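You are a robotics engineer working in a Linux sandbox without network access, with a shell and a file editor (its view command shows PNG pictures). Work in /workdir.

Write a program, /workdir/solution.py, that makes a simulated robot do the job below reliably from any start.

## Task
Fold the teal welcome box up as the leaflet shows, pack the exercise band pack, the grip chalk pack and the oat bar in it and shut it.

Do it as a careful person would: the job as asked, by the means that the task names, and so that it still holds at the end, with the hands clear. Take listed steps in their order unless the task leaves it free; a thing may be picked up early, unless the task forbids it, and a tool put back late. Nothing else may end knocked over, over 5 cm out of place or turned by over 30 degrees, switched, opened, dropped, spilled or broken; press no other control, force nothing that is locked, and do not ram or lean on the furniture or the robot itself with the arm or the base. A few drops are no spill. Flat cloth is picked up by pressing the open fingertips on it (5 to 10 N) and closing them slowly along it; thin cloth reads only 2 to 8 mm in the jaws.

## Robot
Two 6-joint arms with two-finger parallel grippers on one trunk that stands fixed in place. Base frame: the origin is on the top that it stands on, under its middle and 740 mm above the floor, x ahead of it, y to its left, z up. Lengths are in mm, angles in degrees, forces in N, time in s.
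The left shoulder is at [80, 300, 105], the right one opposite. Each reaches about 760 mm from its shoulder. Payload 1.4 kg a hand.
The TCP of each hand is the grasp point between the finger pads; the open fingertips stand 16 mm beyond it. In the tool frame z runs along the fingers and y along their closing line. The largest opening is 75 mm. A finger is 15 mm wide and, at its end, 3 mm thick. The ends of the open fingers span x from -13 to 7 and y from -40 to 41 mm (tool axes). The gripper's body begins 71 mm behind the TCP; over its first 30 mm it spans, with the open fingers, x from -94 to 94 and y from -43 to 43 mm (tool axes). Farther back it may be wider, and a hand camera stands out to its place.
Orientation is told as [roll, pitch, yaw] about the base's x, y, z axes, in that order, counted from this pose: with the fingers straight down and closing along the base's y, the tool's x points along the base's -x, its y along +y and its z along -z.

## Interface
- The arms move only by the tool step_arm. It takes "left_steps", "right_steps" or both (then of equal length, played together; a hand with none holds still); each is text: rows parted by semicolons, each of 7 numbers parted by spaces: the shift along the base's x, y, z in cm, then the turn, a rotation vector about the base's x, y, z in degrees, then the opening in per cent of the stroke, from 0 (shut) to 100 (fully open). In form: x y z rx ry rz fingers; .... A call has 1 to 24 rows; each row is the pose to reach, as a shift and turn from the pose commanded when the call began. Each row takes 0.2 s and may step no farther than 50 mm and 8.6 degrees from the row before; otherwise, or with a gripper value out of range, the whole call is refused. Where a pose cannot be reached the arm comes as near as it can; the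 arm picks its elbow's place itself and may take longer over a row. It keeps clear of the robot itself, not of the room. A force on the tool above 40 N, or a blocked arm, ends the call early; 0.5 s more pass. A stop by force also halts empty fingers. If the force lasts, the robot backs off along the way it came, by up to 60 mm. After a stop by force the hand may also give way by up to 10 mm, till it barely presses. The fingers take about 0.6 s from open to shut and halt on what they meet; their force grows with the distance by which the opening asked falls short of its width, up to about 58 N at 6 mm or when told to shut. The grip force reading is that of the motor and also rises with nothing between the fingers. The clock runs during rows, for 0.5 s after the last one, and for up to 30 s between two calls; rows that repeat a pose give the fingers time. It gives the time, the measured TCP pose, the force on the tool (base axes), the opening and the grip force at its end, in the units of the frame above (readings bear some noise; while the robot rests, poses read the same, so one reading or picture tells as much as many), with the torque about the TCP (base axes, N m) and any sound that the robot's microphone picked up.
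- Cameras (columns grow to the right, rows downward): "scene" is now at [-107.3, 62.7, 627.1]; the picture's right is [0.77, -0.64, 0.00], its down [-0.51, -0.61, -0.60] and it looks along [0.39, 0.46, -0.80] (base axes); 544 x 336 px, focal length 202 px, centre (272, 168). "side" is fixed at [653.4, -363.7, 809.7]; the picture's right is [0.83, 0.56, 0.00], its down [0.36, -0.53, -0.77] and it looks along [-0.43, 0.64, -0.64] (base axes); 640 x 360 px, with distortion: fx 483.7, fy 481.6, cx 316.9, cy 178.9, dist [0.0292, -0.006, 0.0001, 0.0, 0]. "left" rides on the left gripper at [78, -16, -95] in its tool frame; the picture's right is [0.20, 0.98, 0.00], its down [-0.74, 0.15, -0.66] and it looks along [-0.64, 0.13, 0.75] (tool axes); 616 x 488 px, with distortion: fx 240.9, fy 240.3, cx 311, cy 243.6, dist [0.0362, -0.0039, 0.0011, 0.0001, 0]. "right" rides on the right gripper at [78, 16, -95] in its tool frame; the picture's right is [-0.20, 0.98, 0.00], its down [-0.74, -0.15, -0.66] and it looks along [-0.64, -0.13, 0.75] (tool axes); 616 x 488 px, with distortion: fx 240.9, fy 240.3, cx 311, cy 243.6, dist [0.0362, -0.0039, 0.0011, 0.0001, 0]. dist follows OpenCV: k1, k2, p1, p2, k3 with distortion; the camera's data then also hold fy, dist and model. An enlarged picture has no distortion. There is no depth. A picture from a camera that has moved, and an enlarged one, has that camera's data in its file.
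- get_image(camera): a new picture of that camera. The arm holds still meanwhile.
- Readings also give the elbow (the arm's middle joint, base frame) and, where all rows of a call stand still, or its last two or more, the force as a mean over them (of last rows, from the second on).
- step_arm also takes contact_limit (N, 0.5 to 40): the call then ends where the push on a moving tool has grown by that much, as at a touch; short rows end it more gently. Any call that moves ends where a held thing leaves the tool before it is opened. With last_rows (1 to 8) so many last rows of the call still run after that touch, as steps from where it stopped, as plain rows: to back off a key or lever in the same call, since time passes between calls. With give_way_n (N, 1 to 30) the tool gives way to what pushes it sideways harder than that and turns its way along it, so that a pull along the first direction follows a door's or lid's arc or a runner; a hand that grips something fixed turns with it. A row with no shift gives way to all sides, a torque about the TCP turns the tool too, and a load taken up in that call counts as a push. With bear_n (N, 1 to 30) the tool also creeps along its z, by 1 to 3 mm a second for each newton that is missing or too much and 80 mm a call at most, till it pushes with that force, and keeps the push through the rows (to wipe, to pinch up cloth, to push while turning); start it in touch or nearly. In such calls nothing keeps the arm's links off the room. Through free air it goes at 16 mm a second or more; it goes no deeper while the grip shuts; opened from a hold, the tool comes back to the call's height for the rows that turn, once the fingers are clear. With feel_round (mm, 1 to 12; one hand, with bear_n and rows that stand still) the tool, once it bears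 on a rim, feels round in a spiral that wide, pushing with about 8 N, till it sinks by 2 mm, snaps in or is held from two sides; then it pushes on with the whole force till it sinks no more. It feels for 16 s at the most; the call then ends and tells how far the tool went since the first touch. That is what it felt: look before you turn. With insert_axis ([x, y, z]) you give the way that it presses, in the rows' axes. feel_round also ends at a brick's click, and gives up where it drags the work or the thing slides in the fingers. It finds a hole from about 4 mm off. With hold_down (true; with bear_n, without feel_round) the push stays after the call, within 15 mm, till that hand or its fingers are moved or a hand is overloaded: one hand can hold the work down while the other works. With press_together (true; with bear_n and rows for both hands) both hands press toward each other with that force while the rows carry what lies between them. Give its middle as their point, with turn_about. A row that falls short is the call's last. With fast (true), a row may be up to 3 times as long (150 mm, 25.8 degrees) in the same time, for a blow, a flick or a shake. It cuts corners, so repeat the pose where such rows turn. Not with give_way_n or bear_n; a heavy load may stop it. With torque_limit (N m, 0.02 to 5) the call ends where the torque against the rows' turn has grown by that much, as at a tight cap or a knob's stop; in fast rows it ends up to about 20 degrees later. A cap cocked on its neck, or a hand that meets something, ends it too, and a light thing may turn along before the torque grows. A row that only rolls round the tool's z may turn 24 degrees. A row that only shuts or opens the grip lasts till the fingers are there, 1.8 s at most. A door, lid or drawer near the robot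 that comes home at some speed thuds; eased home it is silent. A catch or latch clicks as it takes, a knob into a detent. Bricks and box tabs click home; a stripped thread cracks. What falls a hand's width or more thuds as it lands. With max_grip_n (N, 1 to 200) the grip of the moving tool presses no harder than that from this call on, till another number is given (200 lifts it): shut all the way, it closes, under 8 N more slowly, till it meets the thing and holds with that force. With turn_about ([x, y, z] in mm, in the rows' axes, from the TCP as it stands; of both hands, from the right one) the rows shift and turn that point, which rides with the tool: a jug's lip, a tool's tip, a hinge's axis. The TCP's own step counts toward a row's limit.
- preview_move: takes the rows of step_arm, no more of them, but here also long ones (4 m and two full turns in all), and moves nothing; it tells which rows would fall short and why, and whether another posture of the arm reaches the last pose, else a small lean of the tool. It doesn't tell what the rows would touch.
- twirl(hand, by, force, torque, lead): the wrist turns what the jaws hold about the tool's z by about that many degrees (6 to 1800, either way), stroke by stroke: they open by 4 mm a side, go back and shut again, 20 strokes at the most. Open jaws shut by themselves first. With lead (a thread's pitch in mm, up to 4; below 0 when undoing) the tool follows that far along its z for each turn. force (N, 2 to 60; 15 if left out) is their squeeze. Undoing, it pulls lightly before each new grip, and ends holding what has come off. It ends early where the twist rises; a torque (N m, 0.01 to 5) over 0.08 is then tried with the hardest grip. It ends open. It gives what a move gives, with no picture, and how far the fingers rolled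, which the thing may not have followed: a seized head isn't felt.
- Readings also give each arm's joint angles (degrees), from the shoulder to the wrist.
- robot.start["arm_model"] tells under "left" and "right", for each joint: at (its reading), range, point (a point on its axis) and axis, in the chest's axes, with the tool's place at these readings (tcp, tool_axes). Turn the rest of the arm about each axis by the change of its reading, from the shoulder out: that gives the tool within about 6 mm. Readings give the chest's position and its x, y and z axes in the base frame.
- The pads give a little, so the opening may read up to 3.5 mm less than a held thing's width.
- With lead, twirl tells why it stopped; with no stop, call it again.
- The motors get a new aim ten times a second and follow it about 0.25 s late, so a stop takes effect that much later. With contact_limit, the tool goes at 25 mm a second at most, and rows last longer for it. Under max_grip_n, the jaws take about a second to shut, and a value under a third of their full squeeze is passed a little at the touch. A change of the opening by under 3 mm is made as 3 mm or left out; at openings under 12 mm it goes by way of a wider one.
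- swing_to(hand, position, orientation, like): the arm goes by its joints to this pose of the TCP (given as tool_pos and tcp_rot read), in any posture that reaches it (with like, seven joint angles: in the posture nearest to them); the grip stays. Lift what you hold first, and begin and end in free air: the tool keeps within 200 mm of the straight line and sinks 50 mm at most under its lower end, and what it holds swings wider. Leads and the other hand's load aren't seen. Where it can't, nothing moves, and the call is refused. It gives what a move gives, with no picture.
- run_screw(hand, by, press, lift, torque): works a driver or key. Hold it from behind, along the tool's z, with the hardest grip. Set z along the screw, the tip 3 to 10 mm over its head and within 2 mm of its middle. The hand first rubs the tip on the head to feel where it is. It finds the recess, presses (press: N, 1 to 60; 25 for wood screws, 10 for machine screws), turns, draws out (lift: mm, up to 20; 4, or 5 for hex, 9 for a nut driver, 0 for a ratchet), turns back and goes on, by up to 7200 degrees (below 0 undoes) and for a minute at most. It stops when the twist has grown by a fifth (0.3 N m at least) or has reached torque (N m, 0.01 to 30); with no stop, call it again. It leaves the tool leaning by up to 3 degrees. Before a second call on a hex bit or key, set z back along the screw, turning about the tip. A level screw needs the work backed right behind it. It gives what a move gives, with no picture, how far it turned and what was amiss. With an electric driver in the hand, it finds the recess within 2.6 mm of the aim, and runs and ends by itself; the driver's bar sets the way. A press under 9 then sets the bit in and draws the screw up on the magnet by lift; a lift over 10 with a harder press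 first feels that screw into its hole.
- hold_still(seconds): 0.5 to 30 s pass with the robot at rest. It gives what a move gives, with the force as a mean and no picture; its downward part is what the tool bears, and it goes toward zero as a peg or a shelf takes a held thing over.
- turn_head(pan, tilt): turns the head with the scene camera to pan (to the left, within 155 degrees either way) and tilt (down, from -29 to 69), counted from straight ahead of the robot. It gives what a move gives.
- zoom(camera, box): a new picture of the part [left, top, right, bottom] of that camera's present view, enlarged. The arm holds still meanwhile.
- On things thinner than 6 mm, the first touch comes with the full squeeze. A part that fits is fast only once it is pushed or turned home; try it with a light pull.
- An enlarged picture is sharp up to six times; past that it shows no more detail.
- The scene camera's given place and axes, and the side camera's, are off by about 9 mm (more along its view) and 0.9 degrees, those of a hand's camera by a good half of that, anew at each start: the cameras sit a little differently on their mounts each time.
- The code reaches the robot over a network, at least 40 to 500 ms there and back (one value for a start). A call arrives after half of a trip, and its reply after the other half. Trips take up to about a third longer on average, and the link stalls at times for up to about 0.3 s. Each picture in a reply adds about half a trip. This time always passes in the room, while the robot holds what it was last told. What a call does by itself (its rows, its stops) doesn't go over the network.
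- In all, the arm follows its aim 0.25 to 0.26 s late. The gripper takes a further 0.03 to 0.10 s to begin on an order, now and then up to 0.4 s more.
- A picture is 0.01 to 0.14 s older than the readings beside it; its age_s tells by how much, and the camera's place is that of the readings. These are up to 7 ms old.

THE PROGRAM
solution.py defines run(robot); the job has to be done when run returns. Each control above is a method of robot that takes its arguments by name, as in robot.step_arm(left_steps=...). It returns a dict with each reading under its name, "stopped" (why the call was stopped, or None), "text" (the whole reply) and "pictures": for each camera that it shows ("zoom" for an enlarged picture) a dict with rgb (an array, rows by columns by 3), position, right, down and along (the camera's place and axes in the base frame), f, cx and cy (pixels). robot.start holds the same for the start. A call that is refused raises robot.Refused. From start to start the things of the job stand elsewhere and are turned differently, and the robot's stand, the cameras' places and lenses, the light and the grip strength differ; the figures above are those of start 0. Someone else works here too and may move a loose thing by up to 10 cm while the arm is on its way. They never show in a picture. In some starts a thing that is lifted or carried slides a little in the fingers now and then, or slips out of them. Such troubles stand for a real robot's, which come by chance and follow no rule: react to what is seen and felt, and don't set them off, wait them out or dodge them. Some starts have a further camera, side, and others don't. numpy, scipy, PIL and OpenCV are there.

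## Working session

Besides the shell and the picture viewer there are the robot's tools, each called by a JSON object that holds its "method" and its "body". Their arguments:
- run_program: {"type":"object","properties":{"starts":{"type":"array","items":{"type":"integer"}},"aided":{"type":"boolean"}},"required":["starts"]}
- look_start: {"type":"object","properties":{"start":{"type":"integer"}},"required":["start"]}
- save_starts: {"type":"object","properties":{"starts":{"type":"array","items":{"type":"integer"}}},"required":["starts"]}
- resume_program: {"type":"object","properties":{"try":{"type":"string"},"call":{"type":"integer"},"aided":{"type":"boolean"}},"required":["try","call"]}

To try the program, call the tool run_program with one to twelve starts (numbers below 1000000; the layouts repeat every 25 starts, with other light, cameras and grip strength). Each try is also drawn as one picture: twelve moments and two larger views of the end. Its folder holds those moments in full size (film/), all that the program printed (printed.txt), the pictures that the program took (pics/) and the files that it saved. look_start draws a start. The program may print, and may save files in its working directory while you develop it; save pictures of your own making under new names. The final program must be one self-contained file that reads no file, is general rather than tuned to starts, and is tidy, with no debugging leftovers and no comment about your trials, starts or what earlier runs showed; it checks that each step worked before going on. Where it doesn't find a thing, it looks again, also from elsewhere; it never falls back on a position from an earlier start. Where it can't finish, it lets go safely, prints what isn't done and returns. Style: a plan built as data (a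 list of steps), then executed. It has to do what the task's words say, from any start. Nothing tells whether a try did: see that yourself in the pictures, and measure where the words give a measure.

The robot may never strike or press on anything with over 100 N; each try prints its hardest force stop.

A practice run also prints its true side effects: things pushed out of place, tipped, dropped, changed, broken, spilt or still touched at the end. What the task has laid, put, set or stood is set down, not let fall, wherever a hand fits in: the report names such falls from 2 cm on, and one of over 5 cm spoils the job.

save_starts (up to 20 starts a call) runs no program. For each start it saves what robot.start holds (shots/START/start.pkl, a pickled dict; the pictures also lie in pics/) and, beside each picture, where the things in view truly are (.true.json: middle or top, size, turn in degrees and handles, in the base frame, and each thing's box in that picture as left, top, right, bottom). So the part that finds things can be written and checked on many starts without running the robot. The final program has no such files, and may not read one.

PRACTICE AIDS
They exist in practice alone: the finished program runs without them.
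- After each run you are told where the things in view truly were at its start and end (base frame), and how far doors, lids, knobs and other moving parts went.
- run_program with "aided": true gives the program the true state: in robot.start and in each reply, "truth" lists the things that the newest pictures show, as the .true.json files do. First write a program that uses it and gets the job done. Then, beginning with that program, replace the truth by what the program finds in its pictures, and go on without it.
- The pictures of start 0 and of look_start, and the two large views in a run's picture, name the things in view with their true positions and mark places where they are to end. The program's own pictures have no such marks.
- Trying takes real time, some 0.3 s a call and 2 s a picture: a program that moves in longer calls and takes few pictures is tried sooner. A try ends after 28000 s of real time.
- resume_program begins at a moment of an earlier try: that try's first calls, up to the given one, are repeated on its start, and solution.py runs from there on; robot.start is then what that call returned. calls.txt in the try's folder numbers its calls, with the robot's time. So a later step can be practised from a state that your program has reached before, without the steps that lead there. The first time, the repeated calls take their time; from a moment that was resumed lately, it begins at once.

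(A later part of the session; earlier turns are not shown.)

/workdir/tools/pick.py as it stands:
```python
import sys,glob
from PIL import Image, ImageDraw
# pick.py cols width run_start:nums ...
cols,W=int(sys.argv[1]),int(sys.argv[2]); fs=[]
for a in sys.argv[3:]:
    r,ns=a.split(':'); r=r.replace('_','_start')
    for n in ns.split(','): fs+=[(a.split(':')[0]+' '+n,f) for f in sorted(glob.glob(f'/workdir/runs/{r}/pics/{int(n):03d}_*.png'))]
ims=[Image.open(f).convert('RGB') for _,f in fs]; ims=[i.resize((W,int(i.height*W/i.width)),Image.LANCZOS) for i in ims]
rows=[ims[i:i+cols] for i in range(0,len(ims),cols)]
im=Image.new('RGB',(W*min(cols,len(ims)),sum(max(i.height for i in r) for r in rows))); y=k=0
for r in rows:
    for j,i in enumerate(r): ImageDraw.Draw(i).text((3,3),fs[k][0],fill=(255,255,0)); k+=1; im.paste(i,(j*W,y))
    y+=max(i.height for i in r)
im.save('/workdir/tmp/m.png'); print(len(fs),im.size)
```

```bash
cd /workdir; sed -n 1130,1560p solution.py
```

```text
FRONT_GRIP = leaning(0, 28, 90)
SIDE_GRIP = leaning(33, 0, 180)


class Folder(Hands):
    def pin(self, hand, P, A, force):
        """Hold the card down at P with the shut fingers."""
        arm = self.arms[hand]
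        self.use(hand)
        self.go_to(hand, P + 42 * EZ, A, 0)
        self.move(hand, (P + 10 * EZ, A))
        self.trim(hand)
        self.move(hand, (P + EZ, A), (P, A, 0, -6 * EZ), step=5)
        for _ in range(5):
            lack = force - self.reply[hand + "_ft_force"][2]
            if lack < 2:
                break
            self.play(**{hand: [(arm.aim, arm.grip, arm.push - min(lack, 6) * EZ)]})

    def unpin(self, hand, height=60):
        arm = self.arms[hand]
        p, R = arm.tip()
        self.play(**{hand: arm.line([(p, R), (p + EZ * 12, R), (p + EZ * height - R[:, 2] * [20, 20, 0], R)])})

    def sweep(self, hand, way, angles, force, most=12, chunk=3):
        """Lead the fingertips along way(angle), which gives their place, their axes, the direction
        in which the card resists, and perhaps their gap and a push across the way.

        Each push grows with the fingertips' lag in its direction."""
        def stiffness(direction):
            direction = self.keyed(P, A, 0, direction)[3]
            return 1 / (direction @ self.arms[hand].give() @ direction)

        parts, share = [angles[k:k + chunk] for k in range(0, len(angles), chunk)], 1.0
        for k, part in enumerate(parts + [angles[-1:]] * 3):
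            ways = [(*way(a), 0, 0)[:5] for a in part]
            stopped = self.move(hand, *[(P, A, gap, force * along + share * across) for P, A, along, gap, across in ways])
            P, A, along, _, across = ways[-1]
            lag = P - self.felt(hand)
            if stopped:
                continue
            if k >= len(parts) - 1 and (lag @ along < 2 or force >= most):
                break
            force = float(np.clip(force + 0.8 * (lag @ along) * stiffness(along), 0, most))
            if np.any(across):
                share = float(np.clip(share + 0.6 * (lag @ across) * stiffness(unit(across)) / (across @ across), 0.5, 1.15))

    def follow(self, hand, way, angles):
        """Go along way(angle) without pushing."""
        self.move(hand, *[way(a)[:2] for a in angles])

    def carry(self, goal):
        """Take the box by its front wall and bring it toward goal (x, y, yaw), as far as a wrist can turn."""
        start, turn, options = self.box.copy(), wrap(goal[2] - self.box[2]), []

        def held(box, y, roll, z=37):
            return rot_z(box[2]) @ vec(-54, y, z) + [*box[:2], 0], pointing(box[2], 0, roll)

        for hand, y, roll, by in [(h, y, r, t) for h in HANDS for y in (-32, 32) for r in (0, 180) for t in (turn, turn - 360 * np.sign(turn))]:
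            arm, way = self.arms[hand], []
            q, miss = arm.reach(*held(start, y, roll, 77))
            for t in np.linspace(0, 1, 19) if miss < 7 else ():
                box = start + vec(*(goal[:2] - start[:2]), by) * t
                q, miss = arm.solve(*held(box, y, roll), q)
                if miss > 1 or abs(q[5]) > 110 or min(self.clearance(hand, q), self.limb_room(hand, q, box)) < 15:
                    break
                way.append(box)
            if way:
                options.append((abs(wrap(goal[2] - way[-1][2])) + np.linalg.norm(goal[:2] - way[-1][:2]) + abs(by) / 100, hand, y, roll, way))
        if not options:
            raise Trouble("no hand reaches the front wall")
        _, hand, y, roll, way = min(options, key=lambda option: option[0])
        arm, (p, R) = self.arms[hand], held(start, y, roll, 22)
        aside = rot_z(start[2]) @ EX * min(0, 22 - 57.5 * cosd(self.folds["front"]))
        self.go(hand, p + aside + 55 * EZ, R, 100)
        self.play(**{hand: arm.line([(p + aside, R), (p, R, 45), (p + 5 * EZ, R, 25), (p + 11 * EZ, R, 0), (p + 12 * EZ, R, 0)])})
        self.play(**{hand: arm.line([held(box, y, roll, 34) for box in way], 14, 5)})
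        self.box = way[-1].copy()
        p, R = held(self.box, y, roll, 34)
        self.play(**{hand: arm.line([(p, R, 20), (p, R, 60), (p, R, 100), (p, R, 100), (p - rot_z(self.box[2]) @ EX * 10 + 50 * EZ, R)])})
        self.park(hand)

    def dwell(self, seconds):
        """A crease that is held bent for a while springs back less."""
        self.note(self.robot.hold_still(seconds=seconds))

    def lift_front(self):
        """Lift the overhanging end of the front wall, so that it stays partly up."""
        A = pointing(0, 60, 0)

        def way(a):
            R, t = panel_pose("front", {"front": a})
            return R @ vec(-93 - 8 * ramp(a, 30, 70), 66, -3 - 11 * ramp(a, 30, 0)) + t, A, R @ EZ

        self.use("left")
        self.go_to("left", vec(-138, 66, 25), A, 0)
        self.move("left", (vec(-132, 66, -20), A), (vec(-93, 66, -21), A))
        self.sweep("left", way, np.arange(3, 118, 6), 3, 8)
        self.move("left", *[way(a)[:2] for a in range(105, 34, -10)], (vec(-115, 60, 32), A))
        self.folds["front"] = 60

    def lift_lid(self):
        """Lift the overhanging tuck, so that the back wall rises with the lid and stays partly up."""
        A = pointing(180, 60, 180)

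        def way(a):
            R, t = panel_pose("tuck", {"back": a, "lid": min(a, 10)})
            return R @ vec(252, 62, 6 * ramp(a, 20, 60) - 9) + t, pointing(180, *between([(0, 60), (70, 58), (120, 40)], a), 180), R @ EZ

        self.use("left")
        self.go_to("right", vec(292, 62, 25), A, 0)
        self.move("right", (vec(288, 62, -26), A), (vec(252, 62, -24), A))
        self.sweep("right", way, np.arange(0, 115, 6), 1, 3)
        self.dwell(3)
        self.move("right", *[way(a)[:2] for a in range(105, 34, -10)], (vec(230, 40, 80), A))
        self.folds["back"] = 60

    def wall_way(self, wall, a):
        A = pointing(0, 62, 0) if wall == "front" else pointing(180, *between([(70, 62), (135, 42)], a), 180)
        return touching(wall, {wall: a}, (-98, 18) if wall == "front" else (100, 0), A)

    def bend_wall(self, wall, hand):
        """Bend a wall that is partly up over as far as it goes."""
        self.use("left")
        P, A, _ = self.wall_way(wall, 50)
        self.go_to(hand, P * [1.4, 1, 1], A, 0)
        self.sweep(hand, lambda a: self.wall_way(wall, a), np.arange(51, 136, 6), 3, 7)
        self.folds[wall] = 135

    def let_up(self, **walls):
        """Let the walls that the hands hold bent rise again."""
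        rows = {}
        for hand, wall in walls.items():
            P, A, _ = self.wall_way(wall, 55)
            keys = [(self.felt(hand), self.wall_way(wall, 135)[1])] + [self.wall_way(wall, a)[:2] for a in range(125, 54, -10)]
            rows[hand] = self.arms[hand].line([self.keyed(*key) for key in keys + [(P * [1.4, 1, 1.2], A)]])
            self.folds[wall] = 80
        self.play(**rows)

    def ear_way(self, wall, e):
        leans = {"front": [(45, -45, 30, 0), (80, -56, 35, -4), (125, -58, 34, -4), (150, -70, 27, -10)],
                 "back": [(-15, -124, 38, 34), (0, -106, 41, 16), (25, -90, 42, 0), (50, -63, 45, -27), (80, -45, 43, -45), (100, -43, 43, -45), (130, -27, 45, -48)]}
        name = f"left {wall} ear"
        return touching(name, {wall: self.folds[wall], name: e}, (70 if wall == "back" else -70, 125), pointing(*between(leans[wall], e)))

    def fold_ear(self, wall, hand, until=160, seconds=10):
        """Push an ear round and hold it overbent."""
        def way(e):
            return self.ear_way(wall, e)

        self.use(hand)
        name = f"{hand} {wall} ear"
        start = self.folds.get(name, 0) - 22
        P, A, _ = way(start)
        self.go_to(hand, P - A[:, 2] * 45, A, 0)
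        self.move(hand, (P, A))
        self.sweep(hand, way, np.linspace(start + 10, until, int((until - start) / 9)), 1.5, 5, 4)
        self.dwell(seconds)
        self.follow(hand, way, range(until - 10, 59, -10))
        P, A, _ = way(60)
        self.move(hand, (P - A[:, 2] * 50, A))
        self.folds[name] = 88

    def hold_front(self, hand):
        """Pinch the front wall, which stands it upright."""
        self.use(hand)
        A, P = FRONT_GRIP, on_panel("front", self.folds, -88, 51, 1.5)
        self.go_to(hand, P + [-6, 0, 0] - A[:, 2] * 50, A, 44)
        self.move(hand, (P + [-6, 0, -3], A), (P + [-3, 0, -3], A, 30), (P + [0, 0, -3], A, 15), *[(vec(-54.5, 51, 33), A, 0)] * 3)
        if not 1 < self.gap(hand) < 5:
            raise Trouble("the front wall is not in the jaws")
        self.folds["front"] = 90

    def set_front(self, hand, height, force=0):
        """Lift the box by the pinched front wall, or press it on the table."""
        self.use(hand)
        key = vec(-54, 51, 33 + height), FRONT_GRIP, 0
        self.move(hand, key, *[(*key, -f * EZ) for f in (force / 4, force / 2)], step=8)
        if force:
            self.move(hand, (*key, -force * EZ))

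    def release(self, hand, gap=50, height=50):
        """Stop pressing, open the jaws and draw the hand back."""
        arm = self.arms[hand]
        p, R = arm.tip()
        self.play(**{hand: arm.line([(p, R), (p, R, min(gap / 0.75, max(25, arm.grip))), *[(p, R, gap / 0.75)] * 2])}, max_grip_n=200)
        self.play(**{hand: arm.line([(p, R, gap / 0.75), (p - R[:, 2] * height, R)])})

    def lid_corner(self, angle, away=0):
        """Jaws astride the lid, just above its crease, while the back wall stands at an angle."""
        A = rot(-EY * (angle - 90)) @ pointing(-90, 62, 90)
        return on_panel("lid", {"back": angle}, 127, 66, 1.5) - A[:, 2] * away, A

    def hold_back(self, hand):
        """Pinch the lid's lower corner, stand the back wall upright and press the box on the table."""
        self.use(hand)
        first = self.folds["back"]
        self.go_to(hand, *self.lid_corner(first, 70), 50)
        self.move(hand, self.lid_corner(first))
        self.trim(hand)
        self.move(hand, *[(*self.lid_corner(first), gap) for gap in (30, 15, 0, 0)])
        if not 1 < self.gap(hand) < 5:
            raise Trouble("the lid is not in the jaws")
        self.move(hand, *[self.lid_corner(a) for a in np.linspace(first, 90, 6)], *[(*self.lid_corner(90), 0, -f * EZ) for f in (3, 6)])
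        self.folds["back"] = 90

    def rise_way(self, w):
        """The back of the inner finger lifts the free edge of the side's flap."""
        R, t = panel_pose("left wall", {"left wall": w})
        ahead, inward, gap, under, back = between([(0, -10, 50, 0, 12, 10), (30, -5, 45, 0, 12, 9), (60, 10, 30, 20, 10, 5), (88, 20, 20, 60, 9, 2.5)], w)
        A = leaning(ahead, inward, 180)
        return beside(R @ vec(-18 * ramp(w, 90, 40), 208 - under, -back) + t, A, gap), A, R @ EZ, gap

    def roll_way(self, a, wall=89):
        """The inner finger rolls the inner wall over, while the outer finger comes to hold the outer wall."""
        top = min(90, 0.62 * a)
        R, t = panel_pose("left inner", {"left wall": wall, "left top": top, "left inner": a - top})
        P = R @ vec(0, 198 + 6 * ramp(a, 60, 140), 0) + t + [-7 * ramp(a, 0, 80), 2.5 * max(0, cosd(a)), 0]
        ahead, inward, outer = between([(0, 20, 20, 150), (45, 28, 20, 116), (90, 33, 16, 104), (120, 33, 10, 93), (148, 33, 0, 90), (158, 33, 1, 89), (172, 33, 8, 89), (180, 33, 5, 89)], a)
        A, gap = leaning(ahead, inward, 180), min(70, (outer + 89 - wall - P[1]) / cosd(inward))
        return beside(P, A, gap), A, R @ EZ, gap

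    def raise_side(self, hand):
        """Raise a side's flap. If it lies low, the other hand lifts the box, so that a finger gets under it."""
        start = max(9, self.folds.get(hand + " wall", 0) - 13)
        self.set_front(other(hand), 32 if start == 9 else 0)
        self.use(hand)
        P, A = self.rise_way(start)[:2]
        self.go_to(hand, P + [0, 35, 25], A, 0)
        self.move(hand, (P + [0, 30, 0], A))
        self.trim(hand)
        self.move(hand, (P, A))
        self.set_front(other(hand), 0, 11)
        self.use(hand)
        self.sweep(hand, self.rise_way, np.linspace(start + 3, 92, 16), 1.2, 2.5, 4)

    def regain_side(self, hand, curl, until):
        """Take hold of a flap that is partly rolled and has sprung outward, and stand it up again."""
        def way(t):
            P, A, n, gap = self.roll_way(curl + (until - curl) * t)
            lean, crease = EX * (self.folds[hand + " wall"] - 89) * (1 - t), vec(0, 88.3, 1.5)
            P, A = rot(lean) @ (beside(P, A, -gap) - crease) + crease, rot(lean * ramp(curl, 65, 110)) @ A
            return beside(P, A, gap), A, rot(lean) @ n, gap

        self.use(hand)
        P, A, n, gap = way(-0.2)
        self.go_to(hand, P - A[:, 2] * 45 - 5 * n, A, 72)
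        self.move(hand, (P - 5 * n, A))
        self.sweep(hand, way, np.linspace(0, 1, 9), 2, 3)

    def roll_half(self, hand):
        self.use(hand)
        self.sweep(hand, self.roll_way, np.linspace(8, 92, 10), 2, 3, 5)

    def ease_side(self, hand):
        """Let the outer wall lean out a little, so that the back wall can pass its edge."""
        self.use(hand)
        self.move(hand, *[(P, A, gap, 2.5 * n) for wall in (84, 79, 74) for P, A, n, gap in [self.roll_way(92, wall)]])

    def roll_home(self, hand, start=92, wall=89):
        self.use(hand)
        for part in np.linspace(start + 2, 180, 18).reshape(-1, 3):
            keys = [(P, A, gap, 2.5 * ramp(a, 170, 130) * n) for a in part for P, A, n, gap in [self.roll_way(a, wall + (89 - wall) * ramp(a, 88, 108))]]
            if self.move(hand, *keys):
                self.move(hand, keys[-1])
        for inward in (0, 10, 0, 12, 0):
            self.move(hand, *[(vec(-7, 85, 10), leaning(33, inward, 180), 0)] * 2, max_grip_n=200)
            if self.gap(hand) < 11 and not inward:
                break
        if not 7 < self.gap(hand) < 11:
            raise Trouble("the side wall does not go home")
        self.folds.update({hand + " wall": 90, hand + " top": 80, hand + " inner": 100})

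    def clicked(self):
        return self.heard.count("click") >= 2

    def seat_side(self, hand):
        """Slide the gently shut jaws down the side wall, which draws its tabs into their slots, and let go."""
        self.use(hand)
        arm, P, A = self.arms[hand], vec(-14, 85, 25), SIDE_GRIP
        if np.linalg.norm(self.felt(hand) - P) > 50:
            self.go_to(hand, P - A[:, 2] * 65, A, 36)
            self.move(hand, (P, A))
        for _ in range(3):
            self.move(hand, *[(self.felt(hand), A, 17)] * 2, (P, A), max_grip_n=200)
            self.play(**{hand: [(arm.aim, 0, arm.push)]}, max_grip_n=3)
            for force in (4, 8, 12):
                self.move(hand, (P - 0.6 * force * EZ, A, 0, -force * EZ))
                if self.clicked():
                    break
            self.move(hand, (self.felt(hand), A))
            if self.clicked():
                break
        self.move(hand, (self.felt(hand), A, 17), max_grip_n=200)
        self.release(hand, 40, 65)

    def press_side(self, hand):
        """Press on the top of a side wall till its tabs click home, which also squares the box."""
        self.use(hand)
        A, P = leaning(22, 0, 90), vec(0, 83, 61)
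        self.go_to(hand, P + [-12, 0, 29], A, 0)
        self.move(hand, (P + 9 * EZ, A))
        self.trim(hand)
        for force in (4, 9, 15, 21):
            astray = (P - self.felt(hand)) * [1, 1, 0]
            self.move(hand, (P, A, 0, 0.4 * astray - force * EZ), step=5)
            if force >= 15 and self.clicked():
                break
        self.unpin(hand, 35)


# ------------------------------------------------------------------- packing

# Each pack's size, the hue of its wrapper with the usual spread, and a saturation that only the wrapper has.
PACKS = {"exercise band pack": (vec(95, 42, 17), 122, 32, 0.35),
         "grip chalk pack": (vec(55, 40, 17), 220, 17, 0.4),
         "oat bar": (vec(100, 32, 16), 21, 11, 0.5)}
CORNERS = np.array([(x, y, z) for x in (-0.5, 0.5) for y in (-0.5, 0.5) for z in (0, 1)])
AROUND = np.array([(cosd(a), sind(a)) for a in range(0, 360, 10)])


def find_pack(cam, name, foot):
    """Fit a pack that stands at height foot to the patch of its colour. Returns (x, y, yaw) and the misfit in mm, or None."""
    size, hue, spread, strong = PACKS[name]
    eye, level = cam["position"], foot + size[2]
    low = np.maximum(eye[:2] - 450, [-250, -400])
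    X, Y = np.meshgrid(np.arange(low[0], eye[0] + 450), np.arange(low[1], eye[1] + 450), indexing="ij")
    view = np.nan_to_num(sample(cam["rgb"].astype(np.float32) / 255, project(cam, np.dstack([X, Y, X * 0 + level]))))
    h, s, v = cv2.split(cv2.cvtColor(cv2.GaussianBlur(view, (0, 0), 0.8), cv2.COLOR_RGB2HSV))
    patches, pure = {}, (np.abs(wrap(h - hue)) < spread) & (s > strong)
    for least, wide in product((0.25, 0.35, 0.45, 0.55), (0.7, 1, 1.25, 1.5, 1.7)):
        mask = (np.abs(wrap(h - hue)) < spread * wide) & (s > least) & (v > 0.1)
        mask = cv2.morphologyEx(mask.astype(np.uint8), cv2.MORPH_OPEN, np.ones((2, 2)))
        labels = cv2.connectedComponents(cv2.dilate(mask, np.ones((21, 21))))[1] * mask
        areas, cores = np.bincount(labels.ravel()), np.bincount(labels.ravel(), pure.ravel())
        for k in np.nonzero((areas > 300) & (areas < 12000) & (cores > 0.2 * areas))[0]:
            patch = np.argwhere(labels == k).astype(np.float32)
            patches[tuple(((cv2.convexHull(patch)[:, 0] + low - 0.5) @ AROUND.T).max(0))] = patch
    best = None
    for seen, patch in patches.items():
        along = np.linalg.eigh(np.cov(patch.T))[1][:, 1]

        def miss(x):
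            rays = (CORNERS * size) @ rot_z(x[2]).T + [x[0], x[1], foot] - eye
            return ((eye + rays * (level - eye[2]) / rays[:, 2:])[:, :2] @ AROUND.T).max(0) - seen - x[3]

        for yaw in heading(along) + vec(0, 60, 120):
            fit = least_squares(lambda x: np.r_[miss(x), 3 * x[3]], [*(patch.mean(0) + low), yaw, 0], loss="soft_l1", max_nfev=15)
            misfit = np.sqrt(np.mean(fit.fun ** 2))
            if best is None or misfit < best[1]:
                best = fit.x[:3], misfit
    return best


BOARD = 8
PACK_GRIP = 6
STOW_GRIP = leaning(5, 0, 90)
PACK_VIEW = vec(-20, 42, 92)
LOOKOUTS = [(270, 75), (260, 105), (260, 45), (380, 90), (380, 60), (380, 115), (240, 10), (200, -25), (200, 70)]      # reach and heading


class Packer(Folder):
    """The left hand stacks the packs in the middle of the box."""

    load = None

    def over(self, spot, height, beyond=0):
        """Fingertips over a pack at (x, y, yaw), with the jaws across it and the camera toward the shoulder."""
        inward = heading(self.arms["left"].points[0][:2] - spot[:2])
        A = leaning(0, 0, inward + wrap(2 * (spot[2] - inward)) / 2)
        return vec(*spot[:2], height) - beyond * A[:, 0], A

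    def spot_pack(self, name):
        """Find a pack with the hand camera, and end with the open hand above it."""
        def find(p, A):
            self.go("left", p, A, 100)
            cam = self.hand_view("left")
            return min((find_pack(cam, name, foot) or (None, 99) for foot in (BOARD, 0)), key=lambda found: found[1])

        for reach, angle in LOOKOUTS:
            with suppress(Trouble):
                spot, misfit = find(*self.over(vec(*(self.arms["left"].points[0] + rot_z(angle) @ EX * reach)[:2], angle), 105))
                for allowed in (3, 3, 5, 8):
                    if misfit > 15:
                        break
                    before = spot
                    spot, misfit = find(*self.over(before, 90, 18))
                    if misfit < allowed and np.linalg.norm(spot[:2] - before[:2]) < 20:
                        return spot
        raise Trouble(f"the {name} is not to be seen")

    def holds(self):
        return self.load is not None and -7 < self.gap("left") - PACKS[self.load][0][1] < 4

    def grasp(self, name, p, A):
        """Shut the jaws gently on a pack, with the fingertips at p."""
        arm, self.load = self.arms["left"], name
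        self.play(left=arm.line([(p, A), (p, A, min(100, (PACKS[name][0][1] + 12) / 0.75))]))
        self.play(left=[(arm.aim, 0, arm.push)], max_grip_n=PACK_GRIP)

    def let_go(self):
        arm = self.arms["left"]
        self.play(left=[(arm.aim, (PACKS[self.load][0][1] + 5) / 0.75, arm.push)], max_grip_n=200)
        self.load = None

    def pick(self, name):
        """Take a pack up from where it lies outside the box. Returns how far its middle is from the fingers, toward the camera."""
        arm, size, spot = self.arms["left"], PACKS[name][0], self.spot_pack(name)

        def spare(beyond):
            q = arm.reach(*self.over(spot, 10, beyond))[0]
            return min(self.clearance("left", q), self.box_room("left", q, 100), 8) - abs(beyond) / 100

        beyond = max(size[0] * vec(0, 0.1, 0.22, -0.1, -0.22), key=spare)
        (p, A), wide = self.over(spot, 0, beyond), min(100, (size[1] + 26) / 0.75)
        self.play(free=True, left=arm.line([(p + 40 * EZ, A, wide)]), max_grip_n=200)
        self.trim("left", within=2)
        self.play(left=arm.line([(p + 16 * EZ, A), (p, A, wide, -EZ)], 8))
        p[2] = arm.tip()[0][2]
        found = find_pack(self.hand_view("left"), name, min(p[2], BOARD))
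        along, across, _ = vec(*(found[0] - arm.tip()[0])[:2], 0) @ A if found else (99, 99, 0)
        if p[2] < BOARD + 8 and abs(along - beyond) < 12 and abs(across) < 12:
            self.grasp(name, p + 3 * EZ, A)
        self.play(left=arm.line([(p + 15 * EZ, A), (p + 36 * EZ, A)], 12))
        if not self.holds():
            raise Trouble(f"the {name} is not in the jaws")
        return along

    def bring_pack(self, name):
        """Carry the held pack low over the table, and then over the side wall."""
```

```bash
cd /workdir; sed -n 1560,2000p solution.py
```

```text
        """Carry the held pack low over the table, and then over the side wall."""
        def toward(y, z):
            return lambda: self.play(left=arm.arc(arm.reach(*self.keyed(vec(-25, y, z), STOW_GRIP)[:2])[0]))

        self.use("left")
        arm = self.arms["left"]
        for leg in (toward(230, 42), self.observe, toward(175, 70),
                    lambda: self.move("left", *[(P, STOW_GRIP) for P in (vec(-15, 150, 80), vec(-12, 30, 80), vec(0, -4, 72))])):
            if not self.holds() or leg():
                raise Trouble(f"the {name} does not get to the box")

    def stow(self, floor, offset):
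        """Set the held pack down in the middle of the box, at height floor."""
        A, P = STOW_GRIP, vec(3, max(-2 - offset, -10 - floor), floor)
        self.trim("left")
        self.move("left", (P + 14 * EZ, A), (P + 5 * EZ, A), step=8)
        P = self.felt("left")
        self.let_go()
        self.move("left", (P + EZ - A[:, 2] * 20, A), (P - A[:, 2] * (78 - P[2]), A), step=12)
        self.move("left", (vec(-22, 30, 84), A), (PACK_VIEW, A, 75), step=30)

    def see_packed(self, name, floor):
        """The middle of a pack in box axes if it is in the box, else None; and whether it lies flat and clear of the lid's flaps."""
        self.use("left")
        self.go_to("left", PACK_VIEW, STOW_GRIP, 75)
        found = find_pack(self.hand_view("left"), name, floor)
        if found is None or found[1] > 20:
            return None, False
        middle = rot_z(-self.box[2]) @ vec(*(found[0] - self.box)[:2], 0)
        corners = middle + (CORNERS * PACKS[name][0]) @ rot_z(found[0][2] - self.box[2]).T
        return middle if (np.abs(middle) < (54, 88, 1)).all() else None, found[1] < 5 and (np.abs(corners) < (40, 69, 99)).all()

    def regrip(self, name, middle, floor):
        """Lift a pack that lies askew in the box. Returns how far its middle is from the fingers."""
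        P = vec(np.clip(middle[0], -5, 5), np.clip(middle[1], -45, 45), floor + 5)
        self.move("left", (P * [1, 1, 0] + 80 * EZ, STOW_GRIP, 72), (P, STOW_GRIP), step=12)
        self.grasp(name, *self.keyed(P, STOW_GRIP)[:2])
        self.move("left", (P + 18 * EZ, STOW_GRIP), (vec(3, -2, floor + 23), STOW_GRIP), step=12)
        return middle[1] - P[1]

    def set_down(self):
        """Lower a pack that is still held on to what lies under it, clear of the side wall."""
        self.use("left")
        arm, P = self.arms["left"], self.felt("left")
        if P[2] > 60 and abs(P[1]) < 160:
            self.move("left", (vec(-25, 190, P[2]), STOW_GRIP))
        p, R = arm.tip()
        self.play(left=arm.line([(p * [1, 1, 0] + 8 * EZ, R)], 8), contact_limit=6)
        self.let_go()


# ------------------------------------------------------------------- the lid

CORNER_Y = -20


def tuck_grip(lid, tuck, away=0):
    """Jaws astride the tuck, from its free edge and slanting in from the side."""
    R, t = panel_pose("tuck", {"back": 90, "lid": lid, "tuck": tuck})
    A = R @ rot(EY * 90) @ leaning(0, 32, 90)
    return R @ vec(240, 38, 1.5) + t - A[:, 2] * away, A


def wing_way(w):
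    A = pointing(*between([(25, -99, 60, -81), (50, -97, 60, -83), (100, -81, 61, -99), (130, -72, 62, -108), (160, -66, 62, -114)], w))
    return touching("left wing", {"back": 90, "left wing": w}, (177, 115), A)


def jaw_axes(turn):
    """Axes of jaws that close across the lid's creases, with the line from the far to the near fingertip turned so far down."""
    return rot(-EY * turn) @ leaning(0, 30, 90)


def tuck_way(lid, tuck):
    """The near finger on the tuck, and the far one coming to lie behind the lid."""
    along, turn, gap = between([(45, 42, 14, 60), (72, 41, 2, 60), (112, 38, -7.5, 52), (116, 38, -11.7, 43)], tuck)
    R, t = panel_pose("tuck", {"back": 90, "lid": lid, "tuck": tuck})
    turn += 0.72 * lid
    return R @ vec(216 + along, CORNER_Y, 0) + t + rot(-EY * turn) @ vec(gap / 2, 0, 3), jaw_axes(turn), R @ EZ, gap


def corner_way(lid, tuck=116):
    """The corner of lid and tuck in the jaws, which push it toward the lid's hinge and so keep the tuck bent."""
    P, A, _, gap = tuck_way(lid, tuck)
    inward = unit((on_panel("lid", {"back": 90}, 112.2, 0, 1.5) - P) * [1, 0, 1])
    return P + 2 * inward, A, np.cross(EY, inward), gap, 5.5 * inward


def lid_way(lid):
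    """The far finger presses the lid shut, while the near one swings clear of the front wall."""
    turn, gap = between([(72, 40, 44), (73, 28, 48), (74, 14, 57), (76, 4, 62), (90, 4, 62)], lid)
    R, t = panel_pose("lid", {"back": 90, "lid": lid})
    return R @ vec(178, CORNER_Y, 0) + t - rot(-EY * turn) @ vec(gap / 2, 0, -3), jaw_axes(turn), R @ EZ, gap


class Closer(Packer):
    def hold_tuck(self, hand):
        """Pinch the tuck of the upright lid and press the box on the table."""
        self.use(hand)
        lid, tuck = self.folds["lid"] + self.folds["back"] - 90, self.folds["tuck"]
        self.go_to(hand, *tuck_grip(lid, tuck, 50), 44)
        self.move(hand, tuck_grip(lid, tuck))
        self.trim(hand)
        self.move(hand, *[(*tuck_grip(lid, tuck), gap) for gap in (30, 15, 0, 0)])
        if not 1 < self.gap(hand) < 5:
            raise Trouble("the tuck is not in the jaws")
        self.move(hand, *[(*tuck_grip(0, 0), 0, -f * EZ) for f in (2, 4)])

    def fold_wing(self, hand, until=166, seconds=15):
        """Push a wing round and hold it overbent."""
        self.use(hand)
        start = self.folds.get(hand + " wing", 0) - 24
        P, A, _ = wing_way(start)
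        self.go_to(hand, P - A[:, 2] * 40, A, 0)
        self.move(hand, (P, A))
        self.sweep(hand, wing_way, np.linspace(start + 10, until, int((until - start) / 9)), 2, 5, 4)
        self.dwell(seconds)
        self.follow(hand, wing_way, range(until - 10, 59, -10))
        P, A, _ = wing_way(60)
        self.move(hand, (P - A[:, 2] * 50, A))
        self.folds[hand + " wing"] = 90

    def crease_tuck(self, hand, seconds=12):
        """Bend the pinched tuck over, so that it stays bent far enough to be pushed on."""
        self.use(hand)
        for part in np.linspace(7, 84, 12).reshape(-1, 4):
            self.move(hand, *[(*tuck_grip(4 * ramp(a, 0, 20), a), 0, -4 * EZ) for a in part])
        self.dwell(seconds)
        self.move(hand, *[(*tuck_grip(2, a), 0, -4 * EZ) for a in (75, 65, 55, 46)])
        self.folds.update(lid=0, tuck=48)
        self.release(hand, 40, 50)

    def shut(self, hand):
        """One hand pins the box by a side wall. The other bends the tuck in, takes the corner of lid and tuck
        between its jaws and leads the tuck down behind the front wall."""
        mate, lid, tuck = other(hand), self.folds["lid"] + self.folds["back"] - 90, self.folds["tuck"]

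        def lid_at(a):
            return lid + between([(0, 0), (8, 6), (25, 9), (50, 11), (65, 14)], a - tuck)[0] * ramp(lid, 64, 44)

        self.pin(mate, vec(-22, 84, 62), pointing(-90, 40, 0), 22)
        self.observe(at=(30, 0, 90))
        self.use(hand)
        P, A, n, gap = tuck_way(lid, tuck)
        self.go_to(hand, P - 25 * n, A, gap)
        self.trim(hand)
        self.move(hand, (P, A))
        self.folds.update(lid=45, tuck=60)
        self.sweep(hand, lambda a: tuck_way(lid_at(a), a), tuck + (112 - tuck) * vec(1, 2, 4, 6, 8, 10, 11.5, 13, 15) / 15, 2.5, 5.5)
        lid = lid_at(112)
        self.sweep(hand, lambda a: corner_way(a, min(116, 112 + 1.4 * (a - lid))),
                   [lid + 1, lid + 2, lid + 3, *np.linspace(lid + 3, 72, int((69 - lid) / 5.5) + 2)[1:]], 2, 7)
        if np.linalg.norm((corner_way(72)[0] - self.felt(hand)) * [1, 0, 1]) > 12:
            raise Trouble("the tuck does not go down behind the front wall")
        self.sweep(hand, lid_way, [72, 73, 74, 76, 82, 88, 92, 93], 4.5, 10, 4)
        if self.felt(hand)[2] < lid_way(86)[0][2]:
            self.dwell(10)
        self.unpin(hand)
        self.unpin(mate)

    def press_lid(self, hand):
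        """Press down a lid whose tuck is already behind the front wall."""
        def way(a):
            return touching("lid", {"back": 90, "lid": a}, (195, 20), leaning(10, 25, 90))

        self.use(hand)
        start = self.folds["lid"] + self.folds["back"] - 100
        self.go_to(hand, *way(start)[:2], 0)
        self.sweep(hand, way, np.linspace(start + 4, 93, 9), 3, 10)
        self.dwell(10)
        self.unpin(hand)


# ------------------------------------------------------------------ the plan

def either(*creases, angles):
    """Guesses in which each crease takes each of the angles."""
    return [dict(zip(creases, values)) for values in product(angles, repeat=len(creases))]


def side_guesses(hand):
    """The states of a side: rolled home, sprung open, half rolled, raised and flat."""
    return [{hand + " wall": wall, hand + " top": top, hand + " inner": inner}
            for wall, top, inner in ((90, 85, 95), (52, 51, 60), (50, 45, 35), (50, 40, 15), (48, 0, 0), (25, 0, 0), (0, 0, 0))]


LID_GUESSES = [{"lid": lid, "tuck": tuck} for lid, tuck in ((90, 90), (78, 98), (65, 104), (50, 75), (48, 55), (30, 68), (10, 65), (2, 48))]


class Job(Closer):
    """The steps. Each one looks whether it has worked, and can be begun again from where it failed."""

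    again = 0      # how often the present step has failed

    def attempt(self, what, action, *args):
        for k in range(ATTEMPTS):
            self.again = k
            try:
                action(self, *args)
                return True
            except (Trouble, self.robot.Refused, ValueError, cv2.error) as trouble:
                print(f"Could not {what}: {trouble}.")
                self.back_off()
        return False

    def back_off(self):
        """Let go of everything, the hand that presses least first, and park both hands."""
        for hand in sorted(HANDS, key=lambda h: np.linalg.norm(self.arms[h].push)):
            arm = self.arms[hand]
            with suppress(Trouble, self.robot.Refused):
                if hand == "left" and self.holds():
                    self.set_down()
                if self.box_room(hand, arm.q, arm.grip) < 40:
                    self.release(hand, max(36, self.gap(hand)) if self.gap(hand) > 1 else 0, 65)
            with suppress(Trouble, self.robot.Refused):
                self.park(hand)
        self.load = None

    def require(self, least, *creases):
        for name in creases:
            if self.folds.get(name, 0) < least:
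                raise Trouble(f"the {name} is not folded far enough")

    def clear_view(self):
        self.play(free=True, left=self.arms["left"].line([(vec(240, 420, 110), rot_z(30) @ DOWN)]),
                  right=self.arms["right"].line([(vec(250, -330, 85), rot_z(60) @ DOWN)]))

    def measure(self, hand):
        self.views = [view for view in self.views if view[0] != hand]
        self.lay_out(70, (15, 30, 10))
        self.survey(hand)
        self.park(hand)
        self.find_blank()
        self.adjust()
        if (np.abs(self.places[-1] - self.places[-2]) > (1.5, 1.5, 0.4)).any():
            raise Trouble("the flat box moved while it was measured")

    def see_walls(self):
        self.observe({"front": 10, "back": 10, "lid": 8, "tuck": 5}, either("front", "back", angles=(75, 40, 0)))

    def stand_walls(self):
        self.leeway = 25
        if self.folds:
            self.see_walls()
        if max(self.folds.values(), default=0) < 20:
            self.lay_out(40, (5, 14, 5))
        self.pin("right", vec(5, -10, 3), mirrored(pointing(180, 45, 180), -1), 20)
        if self.folds.get("front", 0) < 40:
            self.lift_front()
            self.observe({"front": 10}, either("front", angles=(60, 30, 0)))
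            self.require(40, "front")
        self.bend_wall("front", "left")
        P, A = self.felt("left"), self.wall_way("front", 135)[1]
        self.move("left", (P, A, 0, vec(4, 0, -6)))
        self.unpin("right")
        self.move("left", (P, A, 0, vec(4, 0, -11)))
        if self.folds.get("back", 0) < 40:
            self.lift_lid()
            self.observe({"back": 10, "lid": 5, "tuck": 3}, either("back", angles=(60, 30, 0)))
            self.require(40, "back")
        self.bend_wall("back", "right")
        self.dwell(25)
        self.let_up(left="front", right="back")
        self.park(*HANDS)
        self.see_walls()
        self.require(66, "front", "back")

    def bring_box(self, inside):
        """Bring the box before the robot with its front wall toward it, and its middle so far inside the table's edge."""
        goal = vec(self.edge - inside, 0, 0)
        for _ in range(5):
            self.observe({"front": 5, "back": 5, "lid": 3, "tuck": 3}, place=(15, 15, 6))
            if (np.abs(wrap(self.box - goal)) < [10, 20, 7]).all():
                return
            self.carry(goal)
        raise Trouble("the box does not come into place")

    def see_ears(self, hand):
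        ears = [f"{hand} {wall} ear" for wall in ("back", "front")]
        self.observe({"front": 4, "back": 4, **dict.fromkeys(ears, 12)}, either(*ears, angles=(90, 60, 30, 0)))
        return ears

    def fold_ears(self, hand):
        if self.again:
            self.see_ears(hand)
        self.bring_box(67)
        self.pin(other(hand), vec(0, 30, 3), pointing(-90, 28, -90), 18)
        for wall in ("back", "front"):
            if self.folds.get(f"{hand} {wall} ear", 0) < 78:
                self.observe({"front": 4, "back": 4})
                self.fold_ear(wall, hand)
        self.park(hand)
        self.unpin(other(hand))
        self.park(other(hand))
        self.require(78, *self.see_ears(hand))

    def see_side(self, hand):
        self.observe({"front": 4, "back": 4, "lid": 3, hand + " wall": 6, hand + " top": 8, hand + " inner": 8}, side_guesses(hand))

    def roll_over(self, hand):
        """Roll a side over its ears, while the other hand holds the box and stands a leaning wall upright."""
        mate = other(hand)
        leans, curl = self.folds.get(mate + " wall", 0) < 80, sum(self.folds.get(f"{hand} {part}", 0) for part in ("top", "inner"))
        if leans and curl > 35:
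            self.hold_back(mate)
        else:
            self.hold_front(mate)
            self.set_front(mate, 0, 6)
        self.observe({"front": 3, "back": 3})
        if curl > 35:
            self.regain_side(hand, curl, max(92, curl + 12))
            return self.roll_home(hand, max(92, curl + 12))
        self.raise_side(hand)
        self.roll_half(hand)
        if not leans:
            return self.roll_home(hand)
        self.ease_side(hand)
        self.release(mate)
        self.folds.update({"front": 83, hand + " wall": 80, hand + " top": 66, hand + " inner": 22})
        self.observe({"front": 4, "back": 4, "lid": 3})
        self.hold_back(mate)
        return self.roll_home(hand, wall=74)

    def close_side(self, hand):
        if self.again:
            self.see_side(hand)
        if self.folds.get(hand + " wall", 0) < 80:
            self.heard = ""
            self.bring_box(67)
            self.roll_over(hand)
            self.seat_side(hand)
            self.release(other(hand), 46, 70)
        elif not self.clicked():
            self.seat_side(hand)
        self.park(*HANDS)
        self.see_side(hand)
        self.require(80, hand + " wall")
        self.press_side(hand)
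        self.park(hand)
        if not self.clicked():
            raise Trouble("the side wall's tabs did not click home")

    def make_room(self):
        """Slide the box away from where a lost pack may lie against it."""
        if self.box[1] > -55:
            self.park("left")
            self.carry(vec(self.edge - 90, -80, 0))
            self.observe(place=(15, 15, 6))

    def put_in(self, name):
        floor = 3 + sum(PACKS[n][0][2] for n in list(PACKS)[:list(PACKS).index(name)])
        self.observe()
        middle = self.see_packed(name, floor)[0] if self.again else None
        if middle is None:
            if self.again:
                self.make_room()
            offset = self.pick(name)
            self.bring_pack(name)
        else:
            offset = self.regrip(name, middle, floor)
        self.stow(floor, offset)
        middle, flat = self.see_packed(name, floor)
        if middle is None or not flat and self.again < 4:
            raise Trouble(f"the {name} does not lie flat in the box")

    def see_flaps(self, *creases):
        self.observe({"lid": 4, "tuck": 4, **dict.fromkeys(creases, 12)}, either(*creases, angles=(95, 50, 0)), at=(30, 0, 90))

    def fold_lid_wing(self, hand):
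        if self.again:
            self.see_flaps(hand + " wing")
        self.park(*HANDS)
        self.bring_box(90)
        self.hold_tuck(other(hand))
        self.observe(at=(30, 0, 90))
        self.fold_wing(hand)
        self.park(hand)
        self.release(other(hand), 44, 50)
        self.park(other(hand))
        self.see_flaps(hand + " wing")
        self.require(88, hand + " wing")

    def fold_tuck(self):
        if self.again:
            self.see_flaps("tuck")
        self.hold_tuck("left")
        self.crease_tuck("left")
        self.park("left")
        self.observe({"lid": 4, "tuck": 12}, either("tuck", angles=(48, 25, 0)), at=(30, 0, 90))
        self.require(38, "tuck")

    def see_lid(self):
        """Look at the lid from the side, where any gap shows."""
        self.use("left")
        self.go_to("left", vec(-15, 140, 130), leaning(0, 52, 90), 75)
        if not self.match(self.hand_view("left"), self.box, {"box": (8, 8, 3), "lid": 8, "tuck": 8}, LID_GUESSES):
            self.observe({"lid": 8, "tuck": 8}, LID_GUESSES, at=(0, 0, 60))
            raise Trouble("the lid is not to be seen from the side")
        self.park("left")

    def shut_lid(self):
        if self.again:
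            self.see_lid()
        x, _, z = on_panel("tuck", self.folds, 268, 0, 1.5)
        if x < -56 or z > 60:
            self.shut("left")
        else:
            self.press_lid("left")
        self.park("right")
        self.see_lid()
        self.require(83, "lid")
        self.require(80, "tuck")


ATTEMPTS = 8
PLAN = [("clear the view", Job.clear_view),
        *[(f"measure the {h} arm on the flat box", Job.measure, h) for h in HANDS],
        ("stand the front and back walls up", Job.stand_walls),
        *[(f"fold the {h} ears in", Job.fold_ears, h) for h in HANDS],
        *[(f"roll the {h} wall over", Job.close_side, h) for h in HANDS],
        ("draw the box nearer", Job.bring_box, 90),
        *[(f"pack the {name}", Job.put_in, name) for name in PACKS],
        *[(f"fold the {h} wing in", Job.fold_lid_wing, h) for h in HANDS],
        ("fold the tuck in", Job.fold_tuck),
        ("shut the lid", Job.shut_lid)]


def run(robot):
    job = Job(robot)
    for k, step in enumerate(PLAN):
        if not job.attempt(*step):
            print("Not done: " + "; ".join(what for what, *_ in PLAN[k:]) + ".")
            return
    print("The box is folded, packed and shut.")
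```

```bash
cd /workdir; sed -n 460,530p runs/071_start48/calls.txt | tr '\n' ';'; echo; python3 tools/pick.py 4 460 071_48:460,464,466,469,475,478,490,493,496,499,503,507,510,513,515,519
```

```text
460 1086.7 s step_arm;461 1086.8 s get_image;462 1090.6 s step_arm;463 1090.7 s get_image;464 1094.1 s step_arm;465 1095.3 s step_arm;466 1097.4 s step_arm;467 1097.5 s get_image;468 1100.0 s step_arm;469 1102.1 s step_arm;470 1103.7 s step_arm;471 1109.2 s step_arm;472 1111.2 s step_arm;473 1111.4 s zoom;474 1113.3 s step_arm;475 1116.3 s step_arm;476 1118.8 s step_arm;477 1120.2 s step_arm;478 1122.3 s step_arm;479 1123.9 s step_arm;480 1125.5 s step_arm;481 1125.7 s get_image;482 1127.0 s zoom;483 1135.4 s step_arm;484 1139.0 s step_arm;485 1139.2 s get_image;486 1143.0 s step_arm;487 1143.1 s get_image;488 1146.7 s step_arm;489 1148.8 s step_arm;490 1148.9 s get_image;491 1151.4 s step_arm;492 1153.5 s step_arm;493 1155.1 s step_arm;494 1160.6 s step_arm;495 1162.4 s step_arm;496 1162.5 s zoom;497 1164.5 s step_arm;498 1167.5 s step_arm;499 1168.8 s step_arm;500 1170.0 s step_arm;501 1171.2 s step_arm;502 1173.3 s step_arm;503 1174.7 s step_arm;504 1176.6 s step_arm;505 1178.2 s step_arm;506 1179.8 s step_arm;507 1179.9 s get_image;508 1187.5 s step_arm;509 1188.7 s step_arm;510 1190.3 s step_arm;511 1190.4 s zoom;512 1199.1 s step_arm;513 1201.5 s step_arm;514 1204.5 s step_arm;515 1209.3 s step_arm;516 1212.4 s step_arm;517 1220.3 s step_arm;518 1221.8 s step_arm;519 1221.9 s zoom;520 1227.6 s step_arm;521 1229.4 s step_arm;522 1230.6 s step_arm;523 1231.9 s step_arm;524 1233.1 s step_arm;525 1235.2 s step_arm;526 1236.6 s step_arm;527 1236.8 s zoom;528 1242.4 s step_arm;529 1243.8 s step_arm;530 1245.7 s step_arm;
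16 (1840, 1456)
```

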